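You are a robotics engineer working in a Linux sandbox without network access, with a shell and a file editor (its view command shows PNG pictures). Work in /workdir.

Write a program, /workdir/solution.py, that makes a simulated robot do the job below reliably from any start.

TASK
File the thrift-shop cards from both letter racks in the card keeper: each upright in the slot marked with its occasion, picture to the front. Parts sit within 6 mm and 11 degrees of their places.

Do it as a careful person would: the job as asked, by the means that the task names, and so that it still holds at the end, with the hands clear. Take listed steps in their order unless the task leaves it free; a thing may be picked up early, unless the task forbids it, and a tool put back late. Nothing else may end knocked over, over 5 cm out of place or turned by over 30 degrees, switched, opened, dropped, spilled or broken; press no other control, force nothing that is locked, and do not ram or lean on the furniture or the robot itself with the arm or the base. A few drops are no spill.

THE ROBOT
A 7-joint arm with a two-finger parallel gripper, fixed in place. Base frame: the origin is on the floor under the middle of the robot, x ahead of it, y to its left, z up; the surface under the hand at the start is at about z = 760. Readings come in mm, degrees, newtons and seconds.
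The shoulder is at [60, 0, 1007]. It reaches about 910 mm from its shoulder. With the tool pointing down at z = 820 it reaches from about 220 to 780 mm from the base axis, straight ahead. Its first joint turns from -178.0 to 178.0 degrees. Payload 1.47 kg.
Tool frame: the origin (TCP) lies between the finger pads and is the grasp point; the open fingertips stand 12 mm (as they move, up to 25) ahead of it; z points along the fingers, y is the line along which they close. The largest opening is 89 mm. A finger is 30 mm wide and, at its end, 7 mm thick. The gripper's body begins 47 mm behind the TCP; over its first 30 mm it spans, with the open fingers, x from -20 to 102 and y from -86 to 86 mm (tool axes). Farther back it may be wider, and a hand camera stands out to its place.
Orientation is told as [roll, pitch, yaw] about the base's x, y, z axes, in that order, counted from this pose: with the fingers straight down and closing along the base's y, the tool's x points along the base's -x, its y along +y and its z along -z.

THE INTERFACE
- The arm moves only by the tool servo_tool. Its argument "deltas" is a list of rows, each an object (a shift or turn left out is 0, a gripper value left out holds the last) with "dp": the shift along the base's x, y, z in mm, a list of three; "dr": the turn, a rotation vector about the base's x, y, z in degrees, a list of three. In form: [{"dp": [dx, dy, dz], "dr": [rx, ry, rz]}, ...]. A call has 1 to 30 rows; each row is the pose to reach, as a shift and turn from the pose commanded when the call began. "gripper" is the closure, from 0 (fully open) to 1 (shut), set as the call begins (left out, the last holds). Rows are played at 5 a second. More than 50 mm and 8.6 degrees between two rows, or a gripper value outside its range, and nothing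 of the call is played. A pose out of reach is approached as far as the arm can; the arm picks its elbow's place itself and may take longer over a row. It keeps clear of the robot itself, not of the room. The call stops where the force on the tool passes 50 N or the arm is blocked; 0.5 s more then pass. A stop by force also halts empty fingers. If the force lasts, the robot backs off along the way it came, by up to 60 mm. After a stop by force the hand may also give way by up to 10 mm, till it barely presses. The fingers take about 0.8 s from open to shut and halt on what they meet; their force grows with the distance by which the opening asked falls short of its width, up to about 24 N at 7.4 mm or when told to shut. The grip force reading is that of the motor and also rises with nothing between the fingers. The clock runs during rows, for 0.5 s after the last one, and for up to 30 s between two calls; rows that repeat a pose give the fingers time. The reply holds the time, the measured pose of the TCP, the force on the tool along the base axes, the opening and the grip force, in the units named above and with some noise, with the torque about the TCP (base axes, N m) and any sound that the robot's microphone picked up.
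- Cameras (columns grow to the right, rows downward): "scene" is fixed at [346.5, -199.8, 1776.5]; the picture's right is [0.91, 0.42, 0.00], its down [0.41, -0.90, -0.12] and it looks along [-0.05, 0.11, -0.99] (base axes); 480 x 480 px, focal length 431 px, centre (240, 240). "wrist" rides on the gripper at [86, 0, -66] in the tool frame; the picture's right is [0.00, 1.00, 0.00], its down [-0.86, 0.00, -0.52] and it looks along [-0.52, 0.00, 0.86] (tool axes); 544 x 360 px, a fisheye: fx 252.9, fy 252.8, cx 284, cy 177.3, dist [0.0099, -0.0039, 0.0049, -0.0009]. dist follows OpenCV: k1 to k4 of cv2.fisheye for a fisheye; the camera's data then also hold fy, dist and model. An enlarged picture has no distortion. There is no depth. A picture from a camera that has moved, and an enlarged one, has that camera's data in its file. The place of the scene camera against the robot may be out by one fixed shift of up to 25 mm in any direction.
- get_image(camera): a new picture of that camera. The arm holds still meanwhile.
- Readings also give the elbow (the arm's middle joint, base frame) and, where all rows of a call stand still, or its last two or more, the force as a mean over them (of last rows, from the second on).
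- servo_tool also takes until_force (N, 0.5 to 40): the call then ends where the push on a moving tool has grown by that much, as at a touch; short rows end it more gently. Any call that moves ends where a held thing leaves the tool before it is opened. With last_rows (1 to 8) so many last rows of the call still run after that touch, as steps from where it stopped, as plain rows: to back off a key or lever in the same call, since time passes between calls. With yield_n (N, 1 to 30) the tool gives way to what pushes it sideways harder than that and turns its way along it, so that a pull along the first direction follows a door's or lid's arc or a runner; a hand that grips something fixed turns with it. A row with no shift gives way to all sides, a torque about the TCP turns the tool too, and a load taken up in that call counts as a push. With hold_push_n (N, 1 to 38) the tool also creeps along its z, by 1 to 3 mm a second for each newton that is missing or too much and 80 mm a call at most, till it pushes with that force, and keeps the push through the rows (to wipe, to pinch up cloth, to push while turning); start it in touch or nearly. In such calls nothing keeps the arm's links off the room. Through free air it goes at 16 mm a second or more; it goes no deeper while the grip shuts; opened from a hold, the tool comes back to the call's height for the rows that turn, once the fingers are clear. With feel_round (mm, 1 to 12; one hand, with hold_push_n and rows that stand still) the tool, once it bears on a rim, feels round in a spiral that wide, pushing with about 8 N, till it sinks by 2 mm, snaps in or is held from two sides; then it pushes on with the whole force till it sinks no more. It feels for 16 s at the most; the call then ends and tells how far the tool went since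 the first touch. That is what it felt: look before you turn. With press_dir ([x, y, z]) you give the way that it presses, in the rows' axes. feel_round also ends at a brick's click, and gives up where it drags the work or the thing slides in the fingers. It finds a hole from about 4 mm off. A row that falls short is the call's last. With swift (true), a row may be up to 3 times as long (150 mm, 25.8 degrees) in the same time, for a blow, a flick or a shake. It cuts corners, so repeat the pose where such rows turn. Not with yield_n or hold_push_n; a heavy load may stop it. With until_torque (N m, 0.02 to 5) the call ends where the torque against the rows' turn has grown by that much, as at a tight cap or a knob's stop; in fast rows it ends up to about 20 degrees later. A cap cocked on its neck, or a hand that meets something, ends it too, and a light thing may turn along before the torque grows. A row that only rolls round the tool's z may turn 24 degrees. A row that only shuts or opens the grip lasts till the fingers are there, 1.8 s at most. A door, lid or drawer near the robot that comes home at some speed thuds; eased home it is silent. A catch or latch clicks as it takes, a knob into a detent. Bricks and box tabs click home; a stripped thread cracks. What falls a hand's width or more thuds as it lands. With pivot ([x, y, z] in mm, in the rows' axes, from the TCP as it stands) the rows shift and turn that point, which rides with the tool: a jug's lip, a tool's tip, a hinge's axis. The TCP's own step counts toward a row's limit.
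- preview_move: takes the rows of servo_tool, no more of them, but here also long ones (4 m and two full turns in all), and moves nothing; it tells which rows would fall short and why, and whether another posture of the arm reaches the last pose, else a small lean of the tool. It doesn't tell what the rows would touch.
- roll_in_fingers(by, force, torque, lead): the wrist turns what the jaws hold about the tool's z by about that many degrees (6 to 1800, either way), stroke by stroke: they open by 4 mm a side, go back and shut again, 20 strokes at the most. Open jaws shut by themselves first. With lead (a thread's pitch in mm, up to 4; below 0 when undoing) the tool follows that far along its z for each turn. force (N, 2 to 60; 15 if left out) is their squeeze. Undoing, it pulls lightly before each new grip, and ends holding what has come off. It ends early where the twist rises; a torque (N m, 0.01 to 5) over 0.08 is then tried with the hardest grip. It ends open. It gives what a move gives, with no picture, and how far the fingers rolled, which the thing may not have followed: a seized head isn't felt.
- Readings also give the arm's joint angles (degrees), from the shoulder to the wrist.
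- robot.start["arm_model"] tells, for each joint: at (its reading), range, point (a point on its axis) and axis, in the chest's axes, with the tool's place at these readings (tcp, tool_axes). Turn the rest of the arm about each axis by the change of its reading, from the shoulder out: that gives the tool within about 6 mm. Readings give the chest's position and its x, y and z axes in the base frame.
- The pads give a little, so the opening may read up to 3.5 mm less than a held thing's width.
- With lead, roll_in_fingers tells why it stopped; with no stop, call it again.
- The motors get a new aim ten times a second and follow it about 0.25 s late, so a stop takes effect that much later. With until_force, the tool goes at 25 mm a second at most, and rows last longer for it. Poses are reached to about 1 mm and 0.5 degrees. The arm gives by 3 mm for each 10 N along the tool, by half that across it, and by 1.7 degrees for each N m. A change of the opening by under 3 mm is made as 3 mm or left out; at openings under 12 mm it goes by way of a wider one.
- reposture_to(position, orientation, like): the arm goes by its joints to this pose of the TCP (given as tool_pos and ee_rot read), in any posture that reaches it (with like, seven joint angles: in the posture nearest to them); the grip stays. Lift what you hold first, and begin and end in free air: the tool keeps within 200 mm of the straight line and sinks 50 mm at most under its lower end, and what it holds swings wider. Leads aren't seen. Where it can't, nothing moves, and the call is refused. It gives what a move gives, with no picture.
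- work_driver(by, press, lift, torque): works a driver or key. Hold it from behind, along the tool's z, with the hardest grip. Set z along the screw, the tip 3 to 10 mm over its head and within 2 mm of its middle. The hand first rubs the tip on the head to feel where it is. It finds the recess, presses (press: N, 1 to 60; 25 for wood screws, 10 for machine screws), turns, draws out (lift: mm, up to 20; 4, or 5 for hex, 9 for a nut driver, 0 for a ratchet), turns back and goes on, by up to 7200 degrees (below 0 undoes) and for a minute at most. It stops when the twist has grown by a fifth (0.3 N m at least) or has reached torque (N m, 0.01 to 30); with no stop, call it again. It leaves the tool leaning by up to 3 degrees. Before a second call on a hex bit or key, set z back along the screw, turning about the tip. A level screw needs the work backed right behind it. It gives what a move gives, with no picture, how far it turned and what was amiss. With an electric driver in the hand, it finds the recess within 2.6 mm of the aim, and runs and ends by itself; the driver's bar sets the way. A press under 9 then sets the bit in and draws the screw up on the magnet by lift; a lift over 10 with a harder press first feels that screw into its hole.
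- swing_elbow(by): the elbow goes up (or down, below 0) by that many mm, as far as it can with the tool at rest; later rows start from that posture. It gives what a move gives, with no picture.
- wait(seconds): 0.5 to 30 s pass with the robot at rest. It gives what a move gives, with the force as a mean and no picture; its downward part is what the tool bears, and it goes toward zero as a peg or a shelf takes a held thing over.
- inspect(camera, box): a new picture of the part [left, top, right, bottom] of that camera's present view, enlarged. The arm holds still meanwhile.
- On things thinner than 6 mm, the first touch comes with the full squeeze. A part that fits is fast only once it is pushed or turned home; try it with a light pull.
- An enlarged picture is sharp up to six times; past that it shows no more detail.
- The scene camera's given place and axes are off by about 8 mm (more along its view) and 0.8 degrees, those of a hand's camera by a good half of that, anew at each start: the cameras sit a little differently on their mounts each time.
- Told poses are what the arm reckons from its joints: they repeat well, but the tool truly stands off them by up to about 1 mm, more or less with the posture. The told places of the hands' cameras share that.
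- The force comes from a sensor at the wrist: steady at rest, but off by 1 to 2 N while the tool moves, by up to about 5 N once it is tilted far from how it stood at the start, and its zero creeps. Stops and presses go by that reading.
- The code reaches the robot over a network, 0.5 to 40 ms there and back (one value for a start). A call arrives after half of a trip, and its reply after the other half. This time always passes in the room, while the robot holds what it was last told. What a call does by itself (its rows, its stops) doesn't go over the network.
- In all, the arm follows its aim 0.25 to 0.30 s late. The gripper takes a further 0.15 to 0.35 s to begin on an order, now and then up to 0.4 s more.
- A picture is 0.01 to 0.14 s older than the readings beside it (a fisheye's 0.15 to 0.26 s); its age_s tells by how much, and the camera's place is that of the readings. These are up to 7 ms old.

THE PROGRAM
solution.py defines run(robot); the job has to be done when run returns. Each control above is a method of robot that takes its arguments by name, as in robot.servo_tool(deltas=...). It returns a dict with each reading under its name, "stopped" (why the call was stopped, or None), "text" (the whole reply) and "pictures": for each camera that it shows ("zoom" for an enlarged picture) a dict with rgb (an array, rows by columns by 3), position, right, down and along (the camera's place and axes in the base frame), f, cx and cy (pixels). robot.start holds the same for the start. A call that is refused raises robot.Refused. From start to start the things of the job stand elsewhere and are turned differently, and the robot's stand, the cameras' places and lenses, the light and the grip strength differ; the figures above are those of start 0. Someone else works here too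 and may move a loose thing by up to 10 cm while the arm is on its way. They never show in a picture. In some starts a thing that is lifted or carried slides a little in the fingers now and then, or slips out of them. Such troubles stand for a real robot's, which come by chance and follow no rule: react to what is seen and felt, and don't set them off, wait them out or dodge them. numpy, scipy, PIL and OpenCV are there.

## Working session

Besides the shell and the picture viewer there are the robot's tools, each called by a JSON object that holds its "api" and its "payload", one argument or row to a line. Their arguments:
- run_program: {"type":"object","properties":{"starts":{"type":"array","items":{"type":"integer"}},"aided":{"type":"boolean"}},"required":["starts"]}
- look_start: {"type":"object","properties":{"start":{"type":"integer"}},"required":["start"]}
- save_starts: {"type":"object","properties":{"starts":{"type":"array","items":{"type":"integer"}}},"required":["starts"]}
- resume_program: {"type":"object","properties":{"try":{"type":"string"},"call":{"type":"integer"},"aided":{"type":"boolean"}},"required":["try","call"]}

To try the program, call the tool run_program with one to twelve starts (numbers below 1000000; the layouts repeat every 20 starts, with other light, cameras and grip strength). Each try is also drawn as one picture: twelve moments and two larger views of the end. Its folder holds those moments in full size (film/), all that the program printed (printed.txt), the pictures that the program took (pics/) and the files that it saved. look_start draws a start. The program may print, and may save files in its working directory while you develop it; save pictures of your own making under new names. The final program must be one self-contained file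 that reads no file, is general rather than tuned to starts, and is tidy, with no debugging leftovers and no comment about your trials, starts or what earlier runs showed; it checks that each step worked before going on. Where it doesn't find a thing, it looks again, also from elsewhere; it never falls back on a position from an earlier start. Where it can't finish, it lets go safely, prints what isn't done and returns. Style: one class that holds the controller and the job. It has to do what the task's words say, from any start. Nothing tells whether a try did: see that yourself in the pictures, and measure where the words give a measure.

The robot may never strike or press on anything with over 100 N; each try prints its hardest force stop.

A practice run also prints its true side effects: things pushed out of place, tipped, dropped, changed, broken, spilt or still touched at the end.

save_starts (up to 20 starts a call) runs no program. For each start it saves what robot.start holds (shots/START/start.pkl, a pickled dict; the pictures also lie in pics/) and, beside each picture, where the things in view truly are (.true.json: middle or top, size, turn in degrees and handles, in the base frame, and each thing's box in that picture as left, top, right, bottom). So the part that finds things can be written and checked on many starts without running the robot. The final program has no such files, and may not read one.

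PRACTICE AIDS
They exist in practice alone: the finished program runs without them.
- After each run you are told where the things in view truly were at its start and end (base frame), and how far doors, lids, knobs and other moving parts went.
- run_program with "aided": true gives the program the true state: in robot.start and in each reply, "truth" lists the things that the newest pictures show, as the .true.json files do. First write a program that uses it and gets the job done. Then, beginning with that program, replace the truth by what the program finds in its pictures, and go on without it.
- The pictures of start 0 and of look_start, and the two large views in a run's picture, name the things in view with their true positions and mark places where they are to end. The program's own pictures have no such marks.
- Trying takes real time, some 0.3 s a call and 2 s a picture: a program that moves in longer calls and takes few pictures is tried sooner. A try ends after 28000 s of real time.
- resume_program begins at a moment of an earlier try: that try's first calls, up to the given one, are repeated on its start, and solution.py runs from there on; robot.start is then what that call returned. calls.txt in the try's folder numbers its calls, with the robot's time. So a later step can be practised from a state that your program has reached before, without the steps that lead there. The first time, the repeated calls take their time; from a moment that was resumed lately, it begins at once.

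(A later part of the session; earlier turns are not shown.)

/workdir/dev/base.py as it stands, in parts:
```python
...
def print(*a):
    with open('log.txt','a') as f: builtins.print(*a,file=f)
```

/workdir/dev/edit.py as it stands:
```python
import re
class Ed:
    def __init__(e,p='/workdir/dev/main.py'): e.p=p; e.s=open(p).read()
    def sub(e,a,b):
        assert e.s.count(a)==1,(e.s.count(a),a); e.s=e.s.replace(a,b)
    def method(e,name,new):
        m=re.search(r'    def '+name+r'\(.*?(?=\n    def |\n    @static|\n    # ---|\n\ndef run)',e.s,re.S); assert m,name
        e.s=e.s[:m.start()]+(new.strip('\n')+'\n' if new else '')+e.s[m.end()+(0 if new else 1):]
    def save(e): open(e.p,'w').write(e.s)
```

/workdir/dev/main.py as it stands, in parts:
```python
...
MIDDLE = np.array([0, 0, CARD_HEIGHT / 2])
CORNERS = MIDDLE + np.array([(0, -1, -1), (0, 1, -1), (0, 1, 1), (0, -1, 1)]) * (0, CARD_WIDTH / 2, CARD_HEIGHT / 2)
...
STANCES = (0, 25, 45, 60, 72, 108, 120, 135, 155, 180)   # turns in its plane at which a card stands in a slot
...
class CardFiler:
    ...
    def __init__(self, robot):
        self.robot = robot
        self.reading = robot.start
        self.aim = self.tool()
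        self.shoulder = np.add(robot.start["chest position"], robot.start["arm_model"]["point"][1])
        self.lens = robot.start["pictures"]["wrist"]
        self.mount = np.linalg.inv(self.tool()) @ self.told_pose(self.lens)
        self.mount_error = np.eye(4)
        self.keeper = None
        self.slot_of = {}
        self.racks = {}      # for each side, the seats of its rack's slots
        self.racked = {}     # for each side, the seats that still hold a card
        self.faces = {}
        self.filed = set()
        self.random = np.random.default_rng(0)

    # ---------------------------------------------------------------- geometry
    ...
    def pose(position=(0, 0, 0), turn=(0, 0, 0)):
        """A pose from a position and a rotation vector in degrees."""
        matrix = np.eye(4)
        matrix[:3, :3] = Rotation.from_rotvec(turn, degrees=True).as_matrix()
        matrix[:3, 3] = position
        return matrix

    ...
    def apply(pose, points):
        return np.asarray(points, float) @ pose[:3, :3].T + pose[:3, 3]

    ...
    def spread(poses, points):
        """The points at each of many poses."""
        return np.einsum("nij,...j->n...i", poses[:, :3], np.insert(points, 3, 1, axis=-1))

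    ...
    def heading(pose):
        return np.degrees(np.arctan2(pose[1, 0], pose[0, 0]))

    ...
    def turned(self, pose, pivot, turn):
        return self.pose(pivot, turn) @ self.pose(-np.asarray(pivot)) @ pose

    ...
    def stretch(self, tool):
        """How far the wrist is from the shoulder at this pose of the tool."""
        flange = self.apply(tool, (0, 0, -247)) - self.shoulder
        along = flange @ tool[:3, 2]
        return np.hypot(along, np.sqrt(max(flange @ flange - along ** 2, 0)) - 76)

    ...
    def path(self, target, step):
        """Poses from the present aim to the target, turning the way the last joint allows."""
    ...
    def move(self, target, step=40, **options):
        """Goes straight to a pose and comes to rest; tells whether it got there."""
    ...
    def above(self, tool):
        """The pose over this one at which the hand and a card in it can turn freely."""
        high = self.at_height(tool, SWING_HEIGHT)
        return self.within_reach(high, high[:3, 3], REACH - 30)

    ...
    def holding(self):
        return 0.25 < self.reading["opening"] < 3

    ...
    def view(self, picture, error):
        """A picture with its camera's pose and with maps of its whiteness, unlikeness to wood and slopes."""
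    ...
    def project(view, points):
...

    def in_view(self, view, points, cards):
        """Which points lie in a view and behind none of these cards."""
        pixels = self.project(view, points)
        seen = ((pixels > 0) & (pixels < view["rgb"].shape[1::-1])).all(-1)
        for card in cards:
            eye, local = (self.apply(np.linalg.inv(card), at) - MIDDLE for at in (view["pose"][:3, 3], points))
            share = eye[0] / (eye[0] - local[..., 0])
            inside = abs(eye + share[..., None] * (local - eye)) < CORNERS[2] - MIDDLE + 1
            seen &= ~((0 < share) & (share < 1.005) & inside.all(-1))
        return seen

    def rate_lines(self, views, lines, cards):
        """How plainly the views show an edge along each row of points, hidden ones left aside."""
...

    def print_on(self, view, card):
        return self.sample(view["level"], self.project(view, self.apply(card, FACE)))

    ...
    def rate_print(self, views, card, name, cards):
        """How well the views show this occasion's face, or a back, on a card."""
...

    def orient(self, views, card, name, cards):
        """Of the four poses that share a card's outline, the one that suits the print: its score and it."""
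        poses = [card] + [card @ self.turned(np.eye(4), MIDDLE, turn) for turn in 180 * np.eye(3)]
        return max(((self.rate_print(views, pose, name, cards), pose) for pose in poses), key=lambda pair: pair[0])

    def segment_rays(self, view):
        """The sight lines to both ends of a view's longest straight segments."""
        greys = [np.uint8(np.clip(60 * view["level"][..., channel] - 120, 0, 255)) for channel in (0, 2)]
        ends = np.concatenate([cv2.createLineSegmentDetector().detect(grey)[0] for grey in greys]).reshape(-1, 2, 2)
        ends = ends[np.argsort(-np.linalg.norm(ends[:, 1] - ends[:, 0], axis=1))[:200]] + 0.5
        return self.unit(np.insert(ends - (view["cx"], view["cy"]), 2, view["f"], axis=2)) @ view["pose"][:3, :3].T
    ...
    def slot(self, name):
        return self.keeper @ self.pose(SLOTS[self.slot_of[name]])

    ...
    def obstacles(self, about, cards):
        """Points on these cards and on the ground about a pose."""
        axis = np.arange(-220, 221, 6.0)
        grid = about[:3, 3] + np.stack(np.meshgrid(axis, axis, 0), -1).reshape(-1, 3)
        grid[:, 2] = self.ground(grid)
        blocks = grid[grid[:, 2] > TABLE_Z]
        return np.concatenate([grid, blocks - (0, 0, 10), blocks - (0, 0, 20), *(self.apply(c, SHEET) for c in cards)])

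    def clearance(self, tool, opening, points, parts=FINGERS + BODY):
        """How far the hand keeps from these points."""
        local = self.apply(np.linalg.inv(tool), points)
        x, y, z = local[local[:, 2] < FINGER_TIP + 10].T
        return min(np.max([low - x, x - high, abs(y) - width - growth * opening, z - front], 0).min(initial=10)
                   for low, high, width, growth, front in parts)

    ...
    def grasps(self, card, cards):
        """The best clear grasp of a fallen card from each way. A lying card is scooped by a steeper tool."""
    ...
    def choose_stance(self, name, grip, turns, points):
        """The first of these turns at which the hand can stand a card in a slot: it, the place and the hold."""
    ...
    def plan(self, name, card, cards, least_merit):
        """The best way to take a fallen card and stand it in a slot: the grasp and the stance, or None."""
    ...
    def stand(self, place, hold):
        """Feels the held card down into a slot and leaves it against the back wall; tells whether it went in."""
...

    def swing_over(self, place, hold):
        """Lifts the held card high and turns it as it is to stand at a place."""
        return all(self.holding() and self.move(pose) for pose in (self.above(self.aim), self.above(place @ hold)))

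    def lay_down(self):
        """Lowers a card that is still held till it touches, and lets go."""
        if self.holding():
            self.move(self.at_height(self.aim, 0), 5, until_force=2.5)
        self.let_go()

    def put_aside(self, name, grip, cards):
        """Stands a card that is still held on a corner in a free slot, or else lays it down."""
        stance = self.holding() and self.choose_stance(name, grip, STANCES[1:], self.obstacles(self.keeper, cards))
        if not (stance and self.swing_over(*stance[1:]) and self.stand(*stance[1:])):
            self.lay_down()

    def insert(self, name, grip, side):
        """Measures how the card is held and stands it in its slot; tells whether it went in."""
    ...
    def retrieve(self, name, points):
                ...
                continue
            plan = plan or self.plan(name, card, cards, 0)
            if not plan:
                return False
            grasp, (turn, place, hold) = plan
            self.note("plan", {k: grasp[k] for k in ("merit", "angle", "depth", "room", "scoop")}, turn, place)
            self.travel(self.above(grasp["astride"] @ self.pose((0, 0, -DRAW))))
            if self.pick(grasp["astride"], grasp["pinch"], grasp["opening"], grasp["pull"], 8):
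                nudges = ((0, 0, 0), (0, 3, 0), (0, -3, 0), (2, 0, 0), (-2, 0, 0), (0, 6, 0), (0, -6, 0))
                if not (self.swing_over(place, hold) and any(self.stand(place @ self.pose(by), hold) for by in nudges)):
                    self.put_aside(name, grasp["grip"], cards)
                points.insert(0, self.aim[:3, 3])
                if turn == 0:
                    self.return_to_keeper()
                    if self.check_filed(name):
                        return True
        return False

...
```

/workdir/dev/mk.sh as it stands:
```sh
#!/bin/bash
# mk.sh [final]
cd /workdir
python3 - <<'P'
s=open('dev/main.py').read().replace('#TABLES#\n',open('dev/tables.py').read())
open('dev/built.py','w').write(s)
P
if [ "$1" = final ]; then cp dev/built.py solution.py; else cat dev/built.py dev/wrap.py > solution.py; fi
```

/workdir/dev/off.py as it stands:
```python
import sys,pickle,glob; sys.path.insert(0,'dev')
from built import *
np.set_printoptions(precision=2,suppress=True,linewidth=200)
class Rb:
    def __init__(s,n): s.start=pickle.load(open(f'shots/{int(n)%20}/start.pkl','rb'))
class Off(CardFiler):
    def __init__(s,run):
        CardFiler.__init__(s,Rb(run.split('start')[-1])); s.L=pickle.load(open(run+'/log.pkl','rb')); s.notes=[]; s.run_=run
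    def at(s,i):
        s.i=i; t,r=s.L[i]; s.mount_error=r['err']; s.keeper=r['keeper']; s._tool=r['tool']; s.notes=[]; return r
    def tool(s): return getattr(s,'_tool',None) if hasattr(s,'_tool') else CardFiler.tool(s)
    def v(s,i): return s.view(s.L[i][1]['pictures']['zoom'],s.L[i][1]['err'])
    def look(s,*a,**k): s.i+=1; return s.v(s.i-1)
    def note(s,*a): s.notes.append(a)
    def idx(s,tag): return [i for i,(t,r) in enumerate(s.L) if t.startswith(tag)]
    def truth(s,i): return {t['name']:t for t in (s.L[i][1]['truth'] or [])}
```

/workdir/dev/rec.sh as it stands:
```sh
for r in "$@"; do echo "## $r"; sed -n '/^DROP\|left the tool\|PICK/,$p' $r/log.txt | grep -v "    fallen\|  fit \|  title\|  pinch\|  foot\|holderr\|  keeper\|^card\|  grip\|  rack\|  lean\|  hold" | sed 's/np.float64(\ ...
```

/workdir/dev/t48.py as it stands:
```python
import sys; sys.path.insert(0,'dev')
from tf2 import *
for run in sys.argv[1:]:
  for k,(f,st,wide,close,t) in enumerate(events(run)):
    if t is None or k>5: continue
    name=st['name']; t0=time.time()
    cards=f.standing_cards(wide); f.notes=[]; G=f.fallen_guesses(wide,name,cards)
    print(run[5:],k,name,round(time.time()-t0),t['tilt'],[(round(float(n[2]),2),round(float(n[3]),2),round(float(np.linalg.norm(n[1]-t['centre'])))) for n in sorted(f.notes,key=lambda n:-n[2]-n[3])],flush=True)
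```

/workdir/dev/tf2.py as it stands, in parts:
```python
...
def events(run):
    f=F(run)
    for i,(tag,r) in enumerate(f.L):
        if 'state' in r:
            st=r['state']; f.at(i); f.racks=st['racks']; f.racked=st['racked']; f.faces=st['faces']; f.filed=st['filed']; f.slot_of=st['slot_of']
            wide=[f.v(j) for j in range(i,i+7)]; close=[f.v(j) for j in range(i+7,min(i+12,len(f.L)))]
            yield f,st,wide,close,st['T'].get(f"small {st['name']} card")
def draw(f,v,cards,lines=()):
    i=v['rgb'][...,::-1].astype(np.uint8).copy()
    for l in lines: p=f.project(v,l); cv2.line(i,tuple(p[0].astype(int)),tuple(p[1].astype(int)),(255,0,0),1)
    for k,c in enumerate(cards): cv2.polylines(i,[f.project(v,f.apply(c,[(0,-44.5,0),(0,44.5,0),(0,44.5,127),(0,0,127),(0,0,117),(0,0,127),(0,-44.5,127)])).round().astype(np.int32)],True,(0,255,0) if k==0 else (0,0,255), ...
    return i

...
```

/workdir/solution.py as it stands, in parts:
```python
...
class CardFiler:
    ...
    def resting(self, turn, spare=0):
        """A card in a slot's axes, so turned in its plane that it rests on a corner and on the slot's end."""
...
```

View /workdir/pics/m.png

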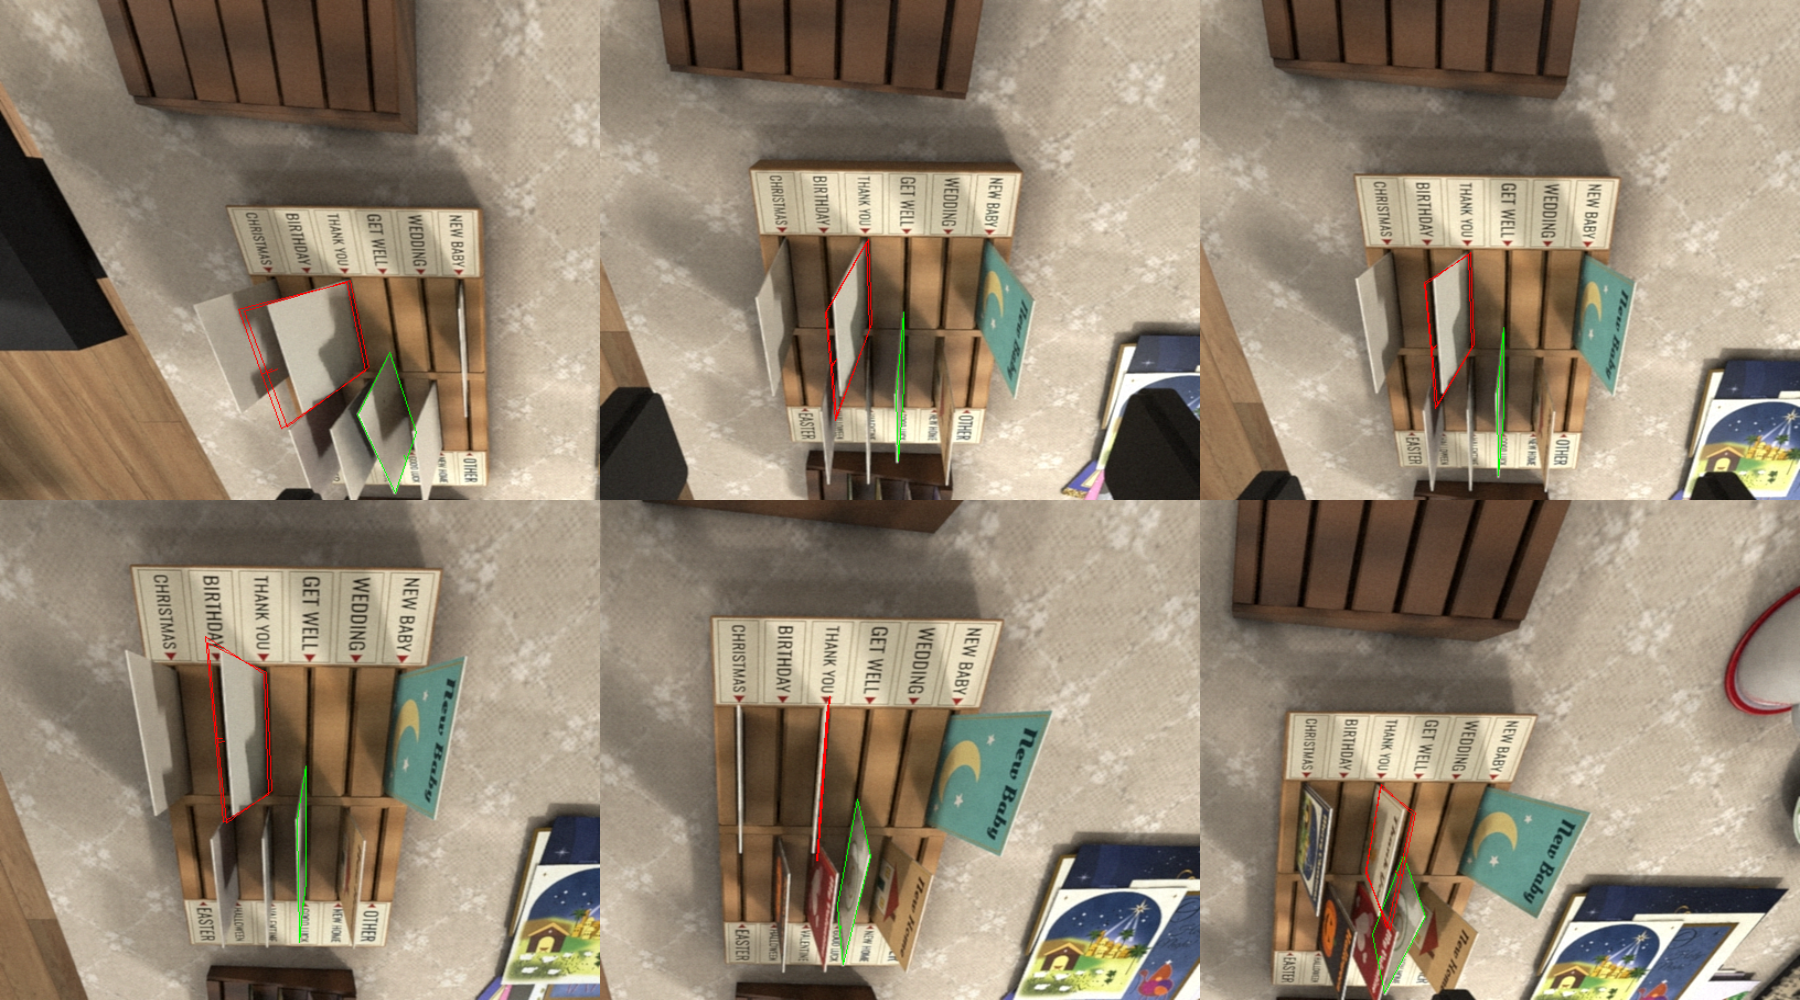

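```bash
cd /workdir && cat > dev/e20.py <<'E'
import sys; sys.path.insert(0,'dev')
from edit import Ed
e=Ed()
e.method('in_view','''
    def in_view(self, view, points, cards):
        """Which points lie in a view and neither on nor behind one of these cards."""
        pixels = self.project(view, points)
        seen = ((pixels > 0) & (pixels < view["rgb"].shape[1::-1])).all(-1)
        half = CORNERS[2] - MIDDLE + (4, 1, 1)
        for card in cards:
            eye, local = (self.apply(np.linalg.inv(card), at) - MIDDLE for at in (view["pose"][:3, 3], points))
            share = np.clip(eye[0] / (eye[0] - local[..., 0]), 0, 1)
            seen &= (abs(eye + share[..., None] * (local - eye)) > half).any(-1)
        return seen
''')
e.sub('''        for card in cards:
            corners = self.spread(np.linalg.inv(card) @ poses, CORNERS) - MIDDLE
            poses = poses[(abs(corners[..., 0]).max(1) > 4) | (np.linalg.norm(corners.mean(1), axis=1) > 50)]
''','''        for card in cards:
            poses = poses[~self.in_plane(card, poses, 4)]
''')
e.sub('''    def print_on(self, view, card):''','''    def in_plane(self, card, poses, play):
        """Which poses lie in a card's plane and mostly overlap it."""
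        corners = self.spread(np.linalg.inv(card) @ poses, CORNERS) - MIDDLE
        return (abs(corners[..., 0]).max(1) < play) & (np.linalg.norm(corners.mean(1), axis=1) < 50)

    def print_on(self, view, card):''')
e.method('orient','''
    def orient(self, views, card, name, cards):
        """Of the four poses that share a card's outline, the one that suits its print and its past: score and pose."""
        poses = np.array([card] + [card @ self.turned(np.eye(4), MIDDLE, turn) for turn in 180 * np.eye(3)])
        scores = np.array([self.rate_print(views, pose, name, cards) for pose in poses])
        if name in self.parked:
            alike = (poses[:, :3, :3] * self.parked[name][:3, :3]).sum((1, 2)) > 2
            scores += 0.35 * (alike & self.in_plane(self.parked[name], poses, 16))
        return scores.max(), poses[np.argmax(scores)]
''')
e.sub("        self.filed = set()\n","        self.filed = set()\n        self.parked = {}     # where a card was stood to be gripped anew\n")
e.method('put_aside','''
    def transfer(self, name, grip, place, hold):
        """Lifts the held card high, turns it and stands it at a place; tells whether it went in."""
        nudges = ((0, 0, 0), (0, 3, 0), (0, -3, 0), (2, 0, 0), (-2, 0, 0), (0, 6, 0), (0, -6, 0))
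        if (all(self.holding() and self.move(pose) for pose in (self.above(self.aim), self.above(place @ hold)))
                and any(self.stand(place @ self.pose(nudge), hold) for nudge in nudges)):
            self.parked[name] = place @ hold @ np.linalg.inv(grip)
            return True
        return False

    def put_aside(self, name, grip, cards):
        """Stands a card that is still held on a corner in a free slot, or else lays it down."""
        stance = self.holding() and self.choose_stance(name, grip, STANCES[1:], self.obstacles(self.keeper, cards))
        if not (stance and self.transfer(name, grip, *stance[1:])):
            self.lay_down()
''')
e.method('swing_over','')
e.sub('''                nudges = ((0, 0, 0), (0, 3, 0), (0, -3, 0), (2, 0, 0), (-2, 0, 0), (0, 6, 0), (0, -6, 0))
                if not (self.swing_over(place, hold) and any(self.stand(place @ self.pose(by), hold) for by in nudges)):
''','''                self.parked.pop(name, None)
                if not self.transfer(name, grasp["grip"], place, hold):
''')
e.save()
E
python3 dev/e20.py && bash dev/mk.sh && (timeout 560 python3 dev/t48.py runs/018_start41 runs/018_start54 > /tmp/a.txt & timeout 560 python3 dev/tf2.py runs/011_start4{0,1,2,3,4,5,6,7,8,9} runs/011_start5{0,1} runs/014_start42 runs/014_start45 runs/014_start49 runs/018_start53 > /tmp/b.txt 2>&1; wait; cat /tmp/a.txt /tmp/b.txt)
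```

```text
018_start41 0 new home 15 90 [(0.43, 0.84, 1), (0.38, 0.07, 151), (0.28, 0.12, 194), (0.27, 0.09, 202), (0.33, 0.01, 131)]
018_start41 1 new home 12 109 [(0.33, 0.39, 2), (0.26, 0.26, 132), (0.35, 0.06, 92), (0.31, 0.1, 90), (0.32, 0.01, 82)]
018_start41 2 new home 13 109 [(0.19, 0.51, 2), (0.22, 0.36, 328), (0.2, 0.28, 126), (0.21, 0.25, 308), (0.2, 0.23, 100)]
018_start54 0 wedding 12 27 [(0.44, 0.76, 1), (0.23, 0.37, 96), (0.29, 0.26, 127), (0.29, 0.24, 110), (0.25, 0.19, 108)]
018_start54 1 wedding 11 98 [(0.49, 0.8, 1), (0.48, 0.8, 1), (0.48, 0.79, 2), (0.48, 0.78, 2), (0.47, 0.79, 2)]
018_start54 2 wedding 12 98 [(0.53, 0.8, 1), (0.53, 0.8, 1), (0.51, 0.79, 2), (0.51, 0.78, 2), (0.2, 0.26, 18)]
018_start54 3 wedding 12 98 [(0.53, 0.81, 2), (0.53, 0.81, 2), (0.53, 0.81, 2), (0.53, 0.8, 1), (0.47, 0.72, 4)]
018_start54 4 wedding 12 89 [(0.48, 0.69, 1), (0.48, 0.68, 1), (0.27, 0.26, 146), (0.23, 0.23, 171), (0.23, 0.22, 141)]
018_start54 5 wedding 12 106 [(0.26, 0.26, 163), (0.27, 0.25, 106), (0.27, 0.18, 102), (0.32, 0.1, 2), (0.25, 0.14, 132)]
011_start40 new baby 13 tilt 6 6 [(0.3, 0.4, 2), (0.23, 0.24, 86), (0.26, 0.17, 84), (0.33, -0.07, 22), (0.27, -0.06, 104)] 
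011_start41 new home 15 tilt 90 90 [(0.43, 0.84, 2), (0.43, 0.83, 2), (0.25, 0.54, 165), (0.36, 0.06, 153), (0.31, 0.04, 127)] 
011_start42 birthday 12 tilt 9 9 [(0.28, 0.07, 2), (0.26, 0.09, 233), (0.18, 0.14, 249), (0.21, 0.1, 178), (0.22, 0.05, 164)] 
011_start43 birthday 13 tilt 112 112 [(0.54, 0.67, 2), (0.25, 0.15, 133), (0.27, 0.05, 154), (0.28, 0.03, 179), (0.3, 0.0, 126)] 
011_start44 easter 13 tilt 20 20 [(0.5, 0.44, 5), (0.5, 0.43, 5), (0.49, 0.44, 6), (0.24, 0.2, 27), (0.28, 0.13, 152)] 
011_start45 wedding 14 tilt 91 90 [(0.41, 0.44, 3), (0.27, 0.19, 183), (0.34, 0.05, 155), (0.28, 0.04, 153), (0.27, 0.02, 174)] 
011_start46 new baby 13 tilt 108 106 [(0.5, 0.78, 3), (0.49, 0.74, 4), (0.26, 0.21, 127), (0.33, -0.04, 107), (0.26, 0.0, 159)] 
011_start47 get-well 12 tilt 99 100 [(0.65, 0.72, 2), (0.65, 0.71, 2), (0.64, 0.7, 4), (0.59, 0.7, 8), (0.46, 0.69, 4)] 
011_start48 new home 14 tilt 4 4 [(0.36, 0.63, 3), (0.36, 0.6, 3), (0.22, 0.36, 176), (0.22, 0.29, 204), (0.21, 0.29, 202)] 
011_start49 easter 16 tilt 18 18 [(0.46, 0.78, 1), (0.23, 0.42, 93), (0.38, 0.16, 4), (0.2, 0.34, 104), (0.28, 0.14, 17)] 
011_start50 new home 12 tilt 97 97 [(0.64, 0.74, 2), (0.64, 0.73, 2), (0.63, 0.72, 3), (0.3, 0.5, 36), (0.25, 0.34, 153)] 
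011_start51 new home 13 tilt 91 90 [(0.4, 0.78, 2), (0.39, 0.77, 3), (0.39, 0.76, 4), (0.18, 0.31, 41), (0.23, 0.0, 178)] 
014_start42 birthday 12 tilt 2 1 [(0.33, 0.28, 2), (0.33, 0.28, 2), (0.33, 0.25, 2), (0.18, 0.3, 54), (0.23, 0.05, 16)] close 0.23 0.65 [ 1.6  -2.11 -0.27]
014_start45 wedding 12 tilt 9 9 [(0.41, 0.67, 1), (0.41, 0.59, 2), (0.29, 0.37, 170), (0.24, 0.3, 98), (0.29, 0.16, 166)] close 0.29 0.54 [-0.64 -0.83  1.06]
014_start49 easter 13 tilt 19 18 [(0.45, 0.72, 1), (0.26, 0.28, 139), (0.21, 0.3, 263), (0.26, 0.17, 129), (0.27, 0.06, 16)] close 0.33 0.67 [-0.23 -0.06  0.21]
018_start53 valentine 13 tilt 22 21 [(0.48, 0.26, 2), (0.33, 0.2, 18), (0.28, 0.05, 22), (0.2, 0.13, 80), (0.21, 0.11, 64)] close 0.36 0.58 [ 0.8  -0.1   0.66]
```

```bash
cd /workdir
bash dev/mk.sh && cat dev/drop.py >> solution.py && python3 -c "import ast;ast.parse(open('solution.py').read())"
```

```text
(no output)
```

{"api": "run_program", "payload": {
  "starts": [47,50,41,52,54],
  "aided": true
}}

```text
start 47: the program ran to its end; ended at 1075 s after 744 calls; force stops 0; side effects: none; picture: runs/019_start47/film.png
truly, at the start (base frame, mm): small halloween card middle [89.0, 482.0, 829.0], turned -45.0 degrees; small thank-you card middle [110.0, 504.0, 835.0], turned -45.0 degrees; small new home card middle [132.0, 525.0, 841.0], turned -45.0 degrees; small christmas card middle [153.0, 546.0, 847.0], turned -45.0 degrees; small new baby card middle [174.0, 568.0, 853.0], turned -45.0 degrees; small valentine card middle [195.0, 589.0, 859.0], turned -45.0 degrees; small wedding card middle [485.0, 135.0, 829.0], turned -45.0 degrees; small good luck card middle [507.0, 156.0, 835.0], turned -45.0 degrees; small birthday card middle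 [528.0, 177.0, 841.0], turned -45.0 degrees; small easter card middle [549.0, 198.0, 847.0], turned -45.0 degrees; small get-well card middle [570.0, 219.0, 853.0], turned -45.0 degrees; short letter rack middle [524.0, 173.0, 786.0], turned -45.0 degrees; card keeper middle [368.0, 382.0, 776.0], turned -45.0 degrees
truly, at the end (base frame, mm): small halloween card middle [89.0, 482.0, 829.0], turned -45.0 degrees; small thank-you card middle [110.0, 504.0, 835.0], turned -45.0 degrees; small new home card middle [132.0, 525.0, 841.0], turned -45.0 degrees; small christmas card middle [153.0, 546.0, 847.0], turned -45.0 degrees; small new baby card middle [174.0, 568.0, 853.0], turned -45.0 degrees; small valentine card middle [195.0, 589.0, 859.0], turned -45.0 degrees; small wedding card middle [363.0, 453.0, 831.0], turned -45.0 degrees; small good luck card middle [416.0, 357.0, 831.0], turned -45.0 degrees; small birthday card middle [300.0, 389.0, 831.0], turned -45.0 degrees; small easter card middle [353.0, 294.0, 831.0], turned -45.0 degrees; small get-well card middle [342.0, 431.0, 831.0], turned -45.0 degrees; card keeper middle [368.0, 382.0, 776.0], turned -45.0 degrees; long letter rack middle [138.0, 532.0, 789.0], turned -45.0 degrees; white coffee mug middle [443.0, 720.0, 820.0], turned -38.0 degrees; short letter rack middle [524.0, 173.0, 786.0], turned -45.0 degrees
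truly, parts that move: front leaf of the gold-bordered star card turns from 0 (shut) to 180 (open) degrees: -0 at the start, -0 to -0 on the way, -0 at the end; front leaf of the bethlehem card turns from 0 (shut) to 180 (open) degrees: -0 at the start, -0 to -0 on the way, -0 at the end; front leaf of the navy silent night card turns from 0 (shut) to 180 (open) degrees: -0 at the start, -0 to -0 on the way, -0 at the end; journal cover turns from 0 (shut) to 192 (open) degrees: -0 at the start, -0 to -0 on the way, -0 at the end; front leaf of the blue best-wishes card turns from 0 (shut) to 180 (open) degrees: -0 at the start, -0 to -0 on the way, -0 at the end; front leaf of the birthday card turns from 0 (shut) to 180 (open) degrees: -0 at the start, -0 to -0 on the way, -0 at the end; front leaf of the misty landscape card turns from 0 (shut) to 180 (open) degrees: -0 at the start, -0 to -0 on the way, -0 at the end; flap of the cream envelope turns from 0 (shut) to 180 (open) degrees: 0.3 at the start, 0.3 to 0.3 on the way, 0.3 at the end

start 50: the program ran to its end; ended at 301 s after 190 calls; force stops 0; side effects: none; picture: runs/019_start50/film.png
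truly, at the start (base frame, mm): small halloween card middle [155.0, 576.0, 829.0], turned -39.0 degrees; small thank-you card middle [173.0, 599.0, 835.0], turned -39.0 degrees; small new home card middle [192.0, 623.0, 841.0], turned -39.0 degrees; small christmas card middle [211.0, 646.0, 847.0], turned -39.0 degrees; small new baby card middle [230.0, 669.0, 853.0], turned -39.0 degrees; small valentine card middle [248.0, 693.0, 859.0], turned -39.0 degrees; small wedding card middle [543.0, 185.0, 829.0], turned -43.0 degrees; small good luck card middle [564.0, 207.0, 835.0], turned -43.0 degrees; small birthday card middle [584.0, 229.0, 841.0], turned -43.0 degrees; small easter card middle [604.0, 251.0, 847.0], turned -43.0 degrees; small get-well card middle [625.0, 273.0, 853.0], turned -43.0 degrees; short letter rack middle [580.0, 225.0, 786.0], turned -43.0 degrees; card keeper middle [438.0, 453.0, 776.0], turned -45.0 degrees
truly, at the end (base frame, mm): small halloween card middle [155.0, 576.0, 829.0], turned -39.0 degrees; small thank-you card middle [173.0, 599.0, 835.0], turned -39.0 degrees; small new home card middle [192.0, 623.0, 841.0], turned -39.0 degrees; small christmas card middle [211.0, 646.0, 847.0], turned -39.0 degrees; small new baby card middle [230.0, 669.0, 853.0], turned -39.0 degrees; small valentine card middle [248.0, 693.0, 859.0], turned -39.0 degrees; small wedding card middle [435.0, 523.0, 831.0], turned -45.0 degrees; small good luck card middle [488.0, 428.0, 831.0], turned -45.0 degrees; small birthday card middle [371.0, 459.0, 831.0], turned -45.0 degrees; small easter card middle [424.0, 364.0, 831.0], turned -45.0 degrees; small get-well card middle [625.0, 273.0, 853.0], turned -43.0 degrees; card keeper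 middle [438.0, 453.0, 776.0], turned -45.0 degrees; short letter rack middle [581.0, 225.0, 786.0], turned -43.0 degrees
truly, parts that move: front leaf of the gold-bordered star card turns from 0 (shut) to 180 (open) degrees: -0 at the start, -0 to -0 on the way, -0 at the end; front leaf of the bethlehem card turns from 0 (shut) to 180 (open) degrees: -0 at the start, -0 to -0 on the way, -0 at the end; front leaf of the navy silent night card turns from 0 (shut) to 180 (open) degrees: -0 at the start, -0 to -0 on the way, -0 at the end; journal cover turns from 0 (shut) to 192 (open) degrees: -0 at the start, -0 to -0 on the way, -0 at the end; front leaf of the blue best-wishes card turns from 0 (shut) to 180 (open) degrees: -0 at the start, -0 to -0 on the way, -0 at the end; third journal page turns from 0 (shut) to 178 (open) degrees: -0 at the start, -0 to -0 on the way, -0 at the end

start 41: the program ran to its end; ended at 533 s after 329 calls; force stops 0; side effects: none; picture: runs/019_start41/film.png
truly, at the start (base frame, mm): small halloween card middle [377.0, 229.0, 829.0], turned -96.0 degrees; small thank-you card middle [407.0, 225.0, 835.0], turned -96.0 degrees; small new home card middle [437.0, 222.0, 841.0], turned -96.0 degrees; small christmas card middle [467.0, 218.0, 847.0], turned -96.0 degrees; small new baby card middle [497.0, 215.0, 853.0], turned -96.0 degrees; small valentine card middle [527.0, 212.0, 859.0], turned -96.0 degrees; small wedding card middle [387.0, -303.0, 829.0], turned -88.0 degrees; small good luck card middle [417.0, -302.0, 835.0], turned -88.0 degrees; small birthday card middle [447.0, -301.0, 841.0], turned -88.0 degrees; small easter card middle [477.0, -300.0, 847.0], turned -88.0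 degrees; small get-well card middle [507.0, -299.0, 853.0], turned -88.0 degrees; card keeper middle [480.0, -40.0, 776.0], turned -90.0 degrees; short letter rack middle [441.0, -301.0, 786.0], turned -88.0 degrees
truly, at the end (base frame, mm): small halloween card middle [442.0, -96.0, 831.0], turned -90.0 degrees; small thank-you card middle [473.0, 14.0, 831.0], turned -90.0 degrees; small new home card middle [529.0, -94.0, 831.0], turned -90.0 degrees; small christmas card middle [467.0, 218.0, 847.0], turned -97.0 degrees; small new baby card middle [497.0, 215.0, 853.0], turned -97.0 degrees; small valentine card middle [526.0, 212.0, 859.0], turned -97.0 degrees; small wedding card middle [387.0, -303.0, 829.0], turned -88.0 degrees; small good luck card middle [417.0, -302.0, 835.0], turned -88.0 degrees; small birthday card middle [447.0, -301.0, 841.0], turned -88.0 degrees; small easter card middle [477.0, -300.0, 847.0], turned -88.0 degrees; small get-well card middle [507.0, -299.0, 853.0], turned -88.0 degrees; card keeper middle [482.0, -41.0, 776.0], turned -90.0 degrees; short letter rack middle [441.0, -301.0, 786.0], turned -88.0 degrees; front leaf of the bethlehem card middle [762.0, -189.0, 772.0], turned to -0.0 degrees (shut 0.0, open 180.0); front leaf of the gold-bordered star card middle [785.0, -132.0, 768.0], turned to -0.0 degrees (shut 0.0, open 180.0); front leaf of the navy silent night card middle [803.0, -133.0, 769.0], turned to -0.0 degrees (shut 0.0, open 180.0)
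truly, parts that move: front leaf of the gold-bordered star card turns from 0 (shut) to 180 (open) degrees: -0 at the start, -0 to -0 on the way, -0 at the end; front leaf of the bethlehem card turns from 0 (shut) to 180 (open) degrees: -0 at the start, -0 to -0 on the way, -0 at the end; front leaf of the navy silent night card turns from 0 (shut) to 180 (open) degrees: -0 at the start, -0 to -0 on the way, -0 at the end; journal cover turns from 0 (shut) to 192 (open) degrees: -0 at the start, -0 to -0 on the way, -0 at the end; front leaf of the blue best-wishes card turns from 0 (shut) to 180 (open) degrees: -0 at the start, -0 to -0 on the way, -0 at the end; flap of the kraft envelope turns from 0 (shut) to 180 (open) degrees: -0 at the start, -0 to -0 on the way, -0 at the end

start 52: the program ran to its end; ended at 311 s after 193 calls; force stops 0; side effects: none; picture: runs/019_start52/film.png
truly, at the start (base frame, mm): small halloween card middle [279.0, 507.0, 829.0], turned -37.0 degrees; small thank-you card middle [297.0, 531.0, 835.0], turned -37.0 degrees; small new home card middle [315.0, 555.0, 841.0], turned -37.0 degrees; small christmas card middle [333.0, 579.0, 847.0], turned -37.0 degrees; small new baby card middle [351.0, 603.0, 853.0], turned -37.0 degrees; small valentine card middle [369.0, 627.0, 859.0], turned -37.0 degrees; small wedding card middle [620.0, 126.0, 829.0], turned -50.0 degrees; small good luck card middle [642.0, 145.0, 835.0], turned -50.0 degrees; small birthday card middle [665.0, 165.0, 841.0], turned -50.0 degrees; small easter card middle [688.0, 184.0, 847.0], turned -50.0 degrees; small get-well card middle [711.0, 203.0, 853.0], turned -50.0 degrees; long letter rack middle [320.0,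 562.0, 789.0], turned -37.0 degrees; card keeper middle [509.0, 382.0, 776.0], turned -45.0 degrees
truly, at the end (base frame, mm): small halloween card middle [515.0, 316.0, 831.0], turned -45.0 degrees; small thank-you card middle [463.0, 411.0, 831.0], turned -45.0 degrees; small new home card middle [579.0, 379.0, 831.0], turned -45.0 degrees; small christmas card middle [420.0, 368.0, 831.0], turned -45.0 degrees; small new baby card middle [558.0, 481.0, 788.0], turned -47.0 degrees; small valentine card middle [369.0, 627.0, 859.0], turned -37.0 degrees; small wedding card middle [620.0, 126.0, 829.0], turned -50.0 degrees; small good luck card middle [642.0, 145.0, 835.0], turned -50.0 degrees; small birthday card middle [665.0, 165.0, 841.0], turned -50.0 degrees; small easter card middle [688.0, 184.0, 847.0], turned -50.0 degrees; small get-well card middle [711.0, 203.0, 853.0], turned -50.0 degrees; card keeper middle [509.0, 382.0, 776.0], turned -45.0 degrees; long letter rack middle [320.0, 562.0, 789.0], turned -37.0 degrees; short letter rack middle [661.0, 161.0, 786.0], turned -50.0 degrees
truly, parts that move: front leaf of the bethlehem card turns from 0 (shut) to 180 (open) degrees: -0 at the start, -0 to -0 on the way, -0 at the end; front leaf of the gold-bordered star card turns from 0 (shut) to 180 (open) degrees: -0 at the start, -0 to -0 on the way, -0 at the end; journal cover turns from 0 (shut) to 192 (open) degrees: -0 at the start, -0 to -0 on the way, -0 at the end; front leaf of the blue best-wishes card turns from 0 (shut) to 180 (open) degrees: -0 at the start, -0 to -0 on the way, -0 at the end; front leaf of the navy silent night card turns from 0 (shut) to 180 (open) degrees: -0 at the start, -0 to -0 on the way, -0 at the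 end

start 54: the program ran to its end; ended at 481 s after 314 calls; force stops 0; side effects: none; picture: runs/019_start54/film.png
truly, at the start (base frame, mm): small halloween card middle [380.0, 139.0, 829.0], turned -96.0 degrees; small thank-you card middle [410.0, 136.0, 835.0], turned -96.0 degrees; small new home card middle [440.0, 133.0, 841.0], turned -96.0 degrees; small christmas card middle [470.0, 130.0, 847.0], turned -96.0 degrees; small new baby card middle [499.0, 127.0, 853.0], turned -96.0 degrees; small valentine card middle [529.0, 124.0, 859.0], turned -96.0 degrees; small wedding card middle [415.0, -400.0, 829.0], turned -93.0 degrees; small good luck card middle [445.0, -402.0, 835.0], turned -93.0 degrees; small birthday card middle [475.0, -403.0, 841.0], turned -93.0 degrees; small easter card middle [505.0, -405.0, 847.0], turned -93.0 degrees; small get-well card middle [535.0, -406.0, 853.0], turned -93.0 degrees; short letter rack middle [469.0, -403.0, 786.0], turned -93.0 degrees; card keeper middle [480.0, -140.0, 776.0], turned -90.0 degrees; journal cover middle [632.0, -585.0, 799.0], turned to -0.0 degrees (shut 0.0, open 192.0); brown junk journal middle [638.0, -592.0, 779.0], turned -102.0 degrees
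truly, at the end (base frame, mm): small halloween card middle [437.0, -193.0, 831.0], turned -90.0 degrees; small thank-you card middle [467.0, -87.0, 831.0], turned -90.0 degrees; small new home card middle [526.0, -193.0, 831.0], turned -90.0 degrees; small christmas card middle [407.0, -87.0, 831.0], turned -90.0 degrees; small new baby card middle [560.0, -87.0, 831.0], turned -90.0 degrees; small valentine card middle [467.0, -192.0, 831.0], turned -90.0 degrees; small wedding card middle [542.0, -94.0, 849.0], turned -90.0 degrees; small good luck card middle [445.0, -402.0, 835.0], turned -93.0 degrees; small birthday card middle [475.0, -403.0, 841.0], turned -93.0 degrees; small easter card middle [505.0, -405.0, 847.0], turned -93.0 degrees; small get-well card middle [535.0, -406.0, 853.0], turned -93.0 degrees; card keeper middle [480.0, -140.0, 776.0], turned -90.0 degrees; long letter rack middle [449.0, 132.0, 789.0], turned -96.0 degrees; short letter rack middle [469.0, -403.0, 786.0], turned -93.0 degrees
truly, parts that move: journal cover turns from 0 (shut) to 192 (open) degrees: -0 at the start, -0 to -0 on the way, -0 at the end; front leaf of the gold-bordered star card turns from 0 (shut) to 180 (open) degrees: -0 at the start, -0 to -0 on the way, -0 at the end; front leaf of the bethlehem card turns from 0 (shut) to 180 (open) degrees: -0 at the start, -0 to -0 on the way, -0 at the end; front leaf of the navy silent night card turns from 0 (shut) to 180 (open) degrees: -0 at the start, -0 to -0 on the way, -0 at the end; front leaf of the blue best-wishes card turns from 0 (shut) to 180 (open) degrees: -0 at the start, -0 to -0 on the way, -0 at the end; flap of the kraft envelope turns from 0 (shut) to 180 (open) degrees: -0 at the start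, -0 to -0 on the way, -0 at the end
```

```bash
cd /workdir; bash dev/rec.sh runs/019_start{47,50,41,52,54}
```

```text
## runs/019_start47
DROP 5 get-well leg 0 2 3 time 259.8
  FILED get-well False [  70.56 -310.59] 116 [760.0, 817.0] bias None
find_fallen get-well 271.3 [ 566.28  215.39 1105.16]
  FALLEN get-well true [  86.32 -257.91   -3.46] 116 err [ 1.21  0.19 -0.3 ] 116.0
    plan {'merit': 1.5, 'angle': -120, 'depth': 16, 'room': 3.8, 'scoop': 45} 72 [457.98 397.51 768.16  44.9 ]
  STOP 363.7 [457.0, 398.1, 892.8] {'until_force': 2.5}  17
    depth [7.61]
find_fallen get-well 373.8 [483.03 377.39 923.2 ]
  FALLEN get-well true [ 80.24 -30.56  38.54] 71 err [-0.07 -1.09 -0.19] 71.3
    plan {'merit': 11.9, 'angle': -75, 'depth': 24, 'room': 10.0, 'scoop': 0} 25 [457.77 397.76 768.16  44.89]
    depth [-0.14]
find_fallen get-well 462.5 [525.02 334.71 876.62]
  FALLEN get-well true [ 78.25 -60.95  51.54] 24 err [0.82 0.3  1.53] 24.2
    plan {'merit': 11.9, 'angle': -30, 'depth': 33, 'room': 10.0, 'scoop': 0} 25 [393.97 334.17 768.16  44.9 ]
    depth [1.61]
find_fallen get-well 546.5 [408.87 324.84 957.73]
  FALLEN get-well true [-12.35 -61.08  51.54] 24 err [-0.15  0.24 -0.35] 24.4
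    plan {'merit': 11.9, 'angle': -30, 'depth': 33, 'room': 7.7, 'scoop': 0} 25 [394.07 334.21 768.16  44.88]
    depth [-0.48]
find_fallen get-well 631.6 [386.92 346.84 944.15]
  FALLEN get-well true [-12.21 -59.31  51.54] 23 err [0.06 0.42 0.93] 23.6
    plan {'merit': 11.8, 'angle': -15, 'depth': 33, 'room': 6.1, 'scoop': 0} 25 [277.62 365.95 768.16  44.87]
    depth [0.6]
find_fallen get-well 717.2 [289.21 359.78 946.95]
  FALLEN get-well true [-73.34  61.48  51.54] 25 err [-0.04 -0.56  0.61] 25.1
    plan {'merit': 11.9, 'angle': 30, 'depth': 33, 'room': 9.9, 'scoop': 0} 25 [277.15 366.46 768.16  44.83]
    depth [0.85]
find_fallen get-well 802.7 [275.03 374.2  955.82]
  FALLEN get-well true [-72.54  60.85  51.54] 24 err [ 0.34 -0.44 -0.16] 24.1
    plan {'merit': 11.8, 'angle': 15, 'depth': 33, 'room': 9.9, 'scoop': 0} 25 [277.14 366.34 768.16  44.81]
    depth [-0.22]
find_fallen get-well 885.9 [307.13 341.44 933.75]
  FALLEN get-well true [-72.64  61.12  51.54] 24 err [ 0.65 -0.15  0.68] 23.8
    plan {'merit': 11.9, 'angle': 15, 'depth': 33, 'room': 8.8, 'scoop': 0} 25 [341.24 429.67 768.16  44.82]
    depth [0.23]
find_fallen get-well 972.1 [364.59 411.53 938.01]
  FALLEN get-well true [17.2  62.15 51.54] 25 err [-0.31  0.39  0.33] 24.5
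    plan {'merit': 11.9, 'angle': 15, 'depth': 33, 'room': 9.9, 'scoop': 0} 0 [341.26 429.61 768.16  44.9 ]
    depth [-0.07]
  FILED get-well True [1.26 0.53] 1 [768.0, 895.0] bias None
RETRIEVE get-well True 1073.2
done 5 1075.2
## runs/019_start50
DROP 4 easter leg 0 1 3 time 201.0
  FILED easter False [  46.72 -211.96] 2 [784.0, 911.0] bias None
find_fallen easter 212.5 [ 600.9   247.91 1105.22]
  FALLEN easter true [ -30.33 -263.77   54.48] 2 err [ 0.5  -0.28  0.88] 2.5
    plan {'merit': 11.9, 'angle': 0, 'depth': 24, 'room': 10.0, 'scoop': 0} 0 [423.76 363.39 768.22  45.13]
    depth [0.08]
  FILED easter True [ 2.17 -0.53] 2 [768.0, 895.0] bias None
RETRIEVE easter True 299.3
done 4 301.2
## runs/019_start41
DROP 3 new home leg 1 3 8 time 161.0
  FILED new home False [-104.   107.5] 90 [792.0, 794.0] bias None
find_fallen new home 171.8 [ 461.46   38.   1105.18]
  FALLEN new home true [-58.27  53.93   0.52] 90 err [ 0.02 -1.23 -1.33] 90.0
    plan {'merit': 4.6, 'angle': 15, 'depth': 33, 'room': 4.0, 'scoop': 45} 25 [554.27  13.69 768.18   0.05]
  STOP 237.7 [363.4, 4.3, 833.8] {'until_force': 8}  6: the held thing left the tool
  PICK failed 241.7
find_fallen new home 248.7 [419.78  16.34 792.98]
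  FALLEN new home true [-58.27  60.23   0.52] 90 err [ 0.02 -0.38 -1.04] 90.0
    plan {'merit': 4.0, 'angle': 165, 'depth': 33, 'room': 3.5, 'scoop': 45} 120 [526.26  13.09 768.18  -0.1 ]
  STOP 342.6 [526.6, -39.3, 923.0] {'until_force': 2.5}  14
    depth [12.07]
find_fallen new home 352.3 [529.94 -71.2  955.02]
  FALLEN new home true [ 70.29 -12.79  38.52] 84 err [-1.3   0.02  0.75] 83.5
    plan {'merit': 11.3, 'angle': 60, 'depth': 33, 'room': 8.0, 'scoop': 0} 25 [556.85  12.28 768.18  -0.12]
    depth [-0.16]
find_fallen new home 443.1 [559.96 -63.85 890.54]
  FALLEN new home true [77.16 44.47 51.52] 24 err [-1.26  0.6   0.99] 23.5
    plan {'merit': 11.9, 'angle': 15, 'depth': 24, 'room': 10.0, 'scoop': 0} 0 [526.6  -92.89 768.18  -0.14]
    depth [0.9]
  FILED new home True [ 2.  -0.5] 1 [768.0, 895.0] bias None
RETRIEVE new home True 531.0
done 3 533.0
## runs/019_start52
DROP 5 new baby leg 2 0 3 time 260.2
  FILED new baby False [ 29.65 -17.14] 113 [760.0, 815.0] bias None
find_fallen new baby 271.2 [ 521.03  427.96 1104.84]
  FALLEN new baby true [104.1   34.85  -4.51] 113 err [0.51 0.43 0.29] 114.9
RETRIEVE new baby False 304.6
done 4 310.8
## runs/019_start54
  STOP 247.7 [479.7, -175.0, 1060.4] {}  10: the held thing left the tool
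  FILED new baby False [-75.  -67.5] 1 [792.0, 921.0] bias None
find_fallen new baby 258.7 [ 479.7  -175.16 1105.4 ]
  FALLEN new baby true [ -0.13 -15.63  63.63] 1 err [-0.3   0.19  0.61] 1.2
    plan {'merit': 11.9, 'angle': 0, 'depth': 24, 'room': 10.0, 'scoop': 0} 0 [555.3  -87.06 768.07  -0.15]
    depth [0.67]
  FILED new baby True [2.  0.5] 1 [768.0, 895.0] bias None
RETRIEVE new baby True 342.9
    depth [-0.2]
  FILED valentine True [2.  0.5] 1 [768.0, 895.0] bias None
DROP 7 wedding leg 2 0 2 time 433.6
  FILED wedding False [17.  -6.5] 27 [792.0, 906.0] bias None
find_fallen wedding 445.6 [ 524.88  -87.11 1105.07]
  FALLEN wedding true [62.19 46.18 56.63] 27 err [-0.55  0.39 -1.29] 26.7
RETRIEVE wedding False 478.0
done 6 480.7
```

```bash
cd /workdir && cat > dev/tp.py <<'E'
import sys; sys.path.insert(0,'dev')
from tf2 import *
run=sys.argv[1]; K=[int(x) for x in sys.argv[2:]]
for k,(f,st,wide,close,t) in enumerate(events(run)):
    if k not in K: continue
    card,cards=st['result']; name=st['name']
    print(k,f.apply(np.linalg.inv(f.keeper),card[:3,3]),(np.linalg.inv(f.keeper)@card)[:3,:3].T.ravel())
    pts=f.obstacles(f.keeper,cards)
    for g in sorted(f.grasps(card,cards),key=lambda g:abs(g['angle']))[:10]:
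        h=f.slot(name)@g['grip']
        print('  ',g['angle'],g['scoop'],round(g['merit'],1),g['depth'],g['grip'][1:3,3],'down',round(g['astride'][2,2],2),'slot z',round(h[2,2],2),'stretch',round(f.stretch(h)),'clear',round(f.clearance(h,17,pts),1),'head',round(f.heading(g['astride'])),round(f.heading(h)))
    p=f.plan(name,card,cards,0); print(p and (p[0]['angle'],p[1][0]))
    ims=[cv2.resize(draw(f,v,[card]),(500,420)) for v in (wide[0],wide[2],wide[5])]
    cv2.imwrite(f'pics/m{run[-2:]}.png',np.hstack(ims))
E
python3 dev/tp.py runs/019_start47 2 5; python3 dev/tp.py runs/019_start52 0; python3 dev/tp.py runs/019_start54 1; python3 -c "
import cv2,numpy as np
cv2.imwrite('pics/m.png',np.vstack([cv2.imread(f'pics/m{k}.png') for k in (47,52,54)]))"
```

```text
2 [ 76.12 -86.6   -4.84] [-1.    0.    0.02  0.   -0.91  0.41  0.02  0.41  0.91]
   0 0 11.6 33 [  0.  116.5] down -0.91 slot z -1.0 stretch 455 clear 9.6 head -45 135
   0 0 11.7 24 [  0.  125.5] down -0.91 slot z -1.0 stretch 457 clear 10.0 head 135 -45
   -15 0 11.9 33 [  4.85 120.25] down -0.99 slot z -0.97 stretch 473 clear 7.5 head -45 135
   -15 0 12.0 33 [-15.82 120.37] down -0.99 slot z -0.97 stretch 467 clear 7.5 head 135 -45
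   15 0 11.2 24 [-17.65 129.39] down -0.78 slot z -0.97 stretch 446 clear 10.0 head -45 135
   15 0 11.3 33 [ 26.29 119.92] down -0.78 slot z -0.97 stretch 447 clear 7.5 head 135 -45
   -30 0 11.9 33 [ 42.03 116.3 ] down -0.99 slot z -0.87 stretch 509 clear -7.8 head -45 135
   -30 0 12.0 33 [-33.76 125.02] down -0.99 slot z -0.87 stretch 478 clear 3.0 head 135 -45
   -45 0 11.7 33 [46.83 82.04] down -0.93 slot z -0.71 stretch 531 clear -14.5 head -45 135
   -45 0 11.7 33 [-20.12 128.23] down -0.93 slot z -0.71 stretch 501 clear 6.5 head 135 -45
(-15, 0)
5 [-73.84  88.64  -5.18] [-1.    0.    0.01 -0.01 -0.91 -0.42  0.01 -0.42  0.91]
   0 0 11.7 24 [  0.  125.5] down -0.91 slot z -1.0 stretch 458 clear 10.0 head -45 135
   0 0 11.7 24 [-30.  125.5] down -0.91 slot z -1.0 stretch 452 clear 10.0 head 135 -45
   -15 0 7.5 16 [-42.57 136.46] down -0.77 slot z -0.97 stretch 464 clear -1.2 head -45 135
   -15 0 11.2 33 [-15.82 120.37] down -0.77 slot z -0.97 stretch 467 clear 7.5 head 135 -45
   15 0 11.9 24 [-17.65 129.39] down -0.98 slot z -0.97 stretch 446 clear 10.0 head -45 135
   15 0 11.9 33 [ -4.85 120.25] down -0.98 slot z -0.97 stretch 444 clear 7.5 head 135 -45
   30 0 12.0 33 [-33.37 121.3 ] down -1.0 slot z -0.87 stretch 440 clear -10.2 head 135 -45
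   30 0 12.0 33 [-42.03 116.3 ] down -1.0 slot z -0.87 stretch 440 clear -4.3 head -45 135
   45 0 11.8 33 [-46.58 110.08] down -0.94 slot z -0.71 stretch 443 clear -14.3 head -45 135
   45 0 11.8 33 [-46.58 110.08] down -0.94 slot z -0.71 stretch 443 clear -18.6 head 135 -45
(15, 0)
0 [46.65 38.23 21.62] [-0.42 -0.02 -0.91  0.04  1.   -0.03  0.91 -0.05 -0.42]
None
1 [32.55 45.81 -1.  ] [ 0.89  0.   -0.45 -0.01  1.   -0.01  0.45  0.01  0.89]
None
```

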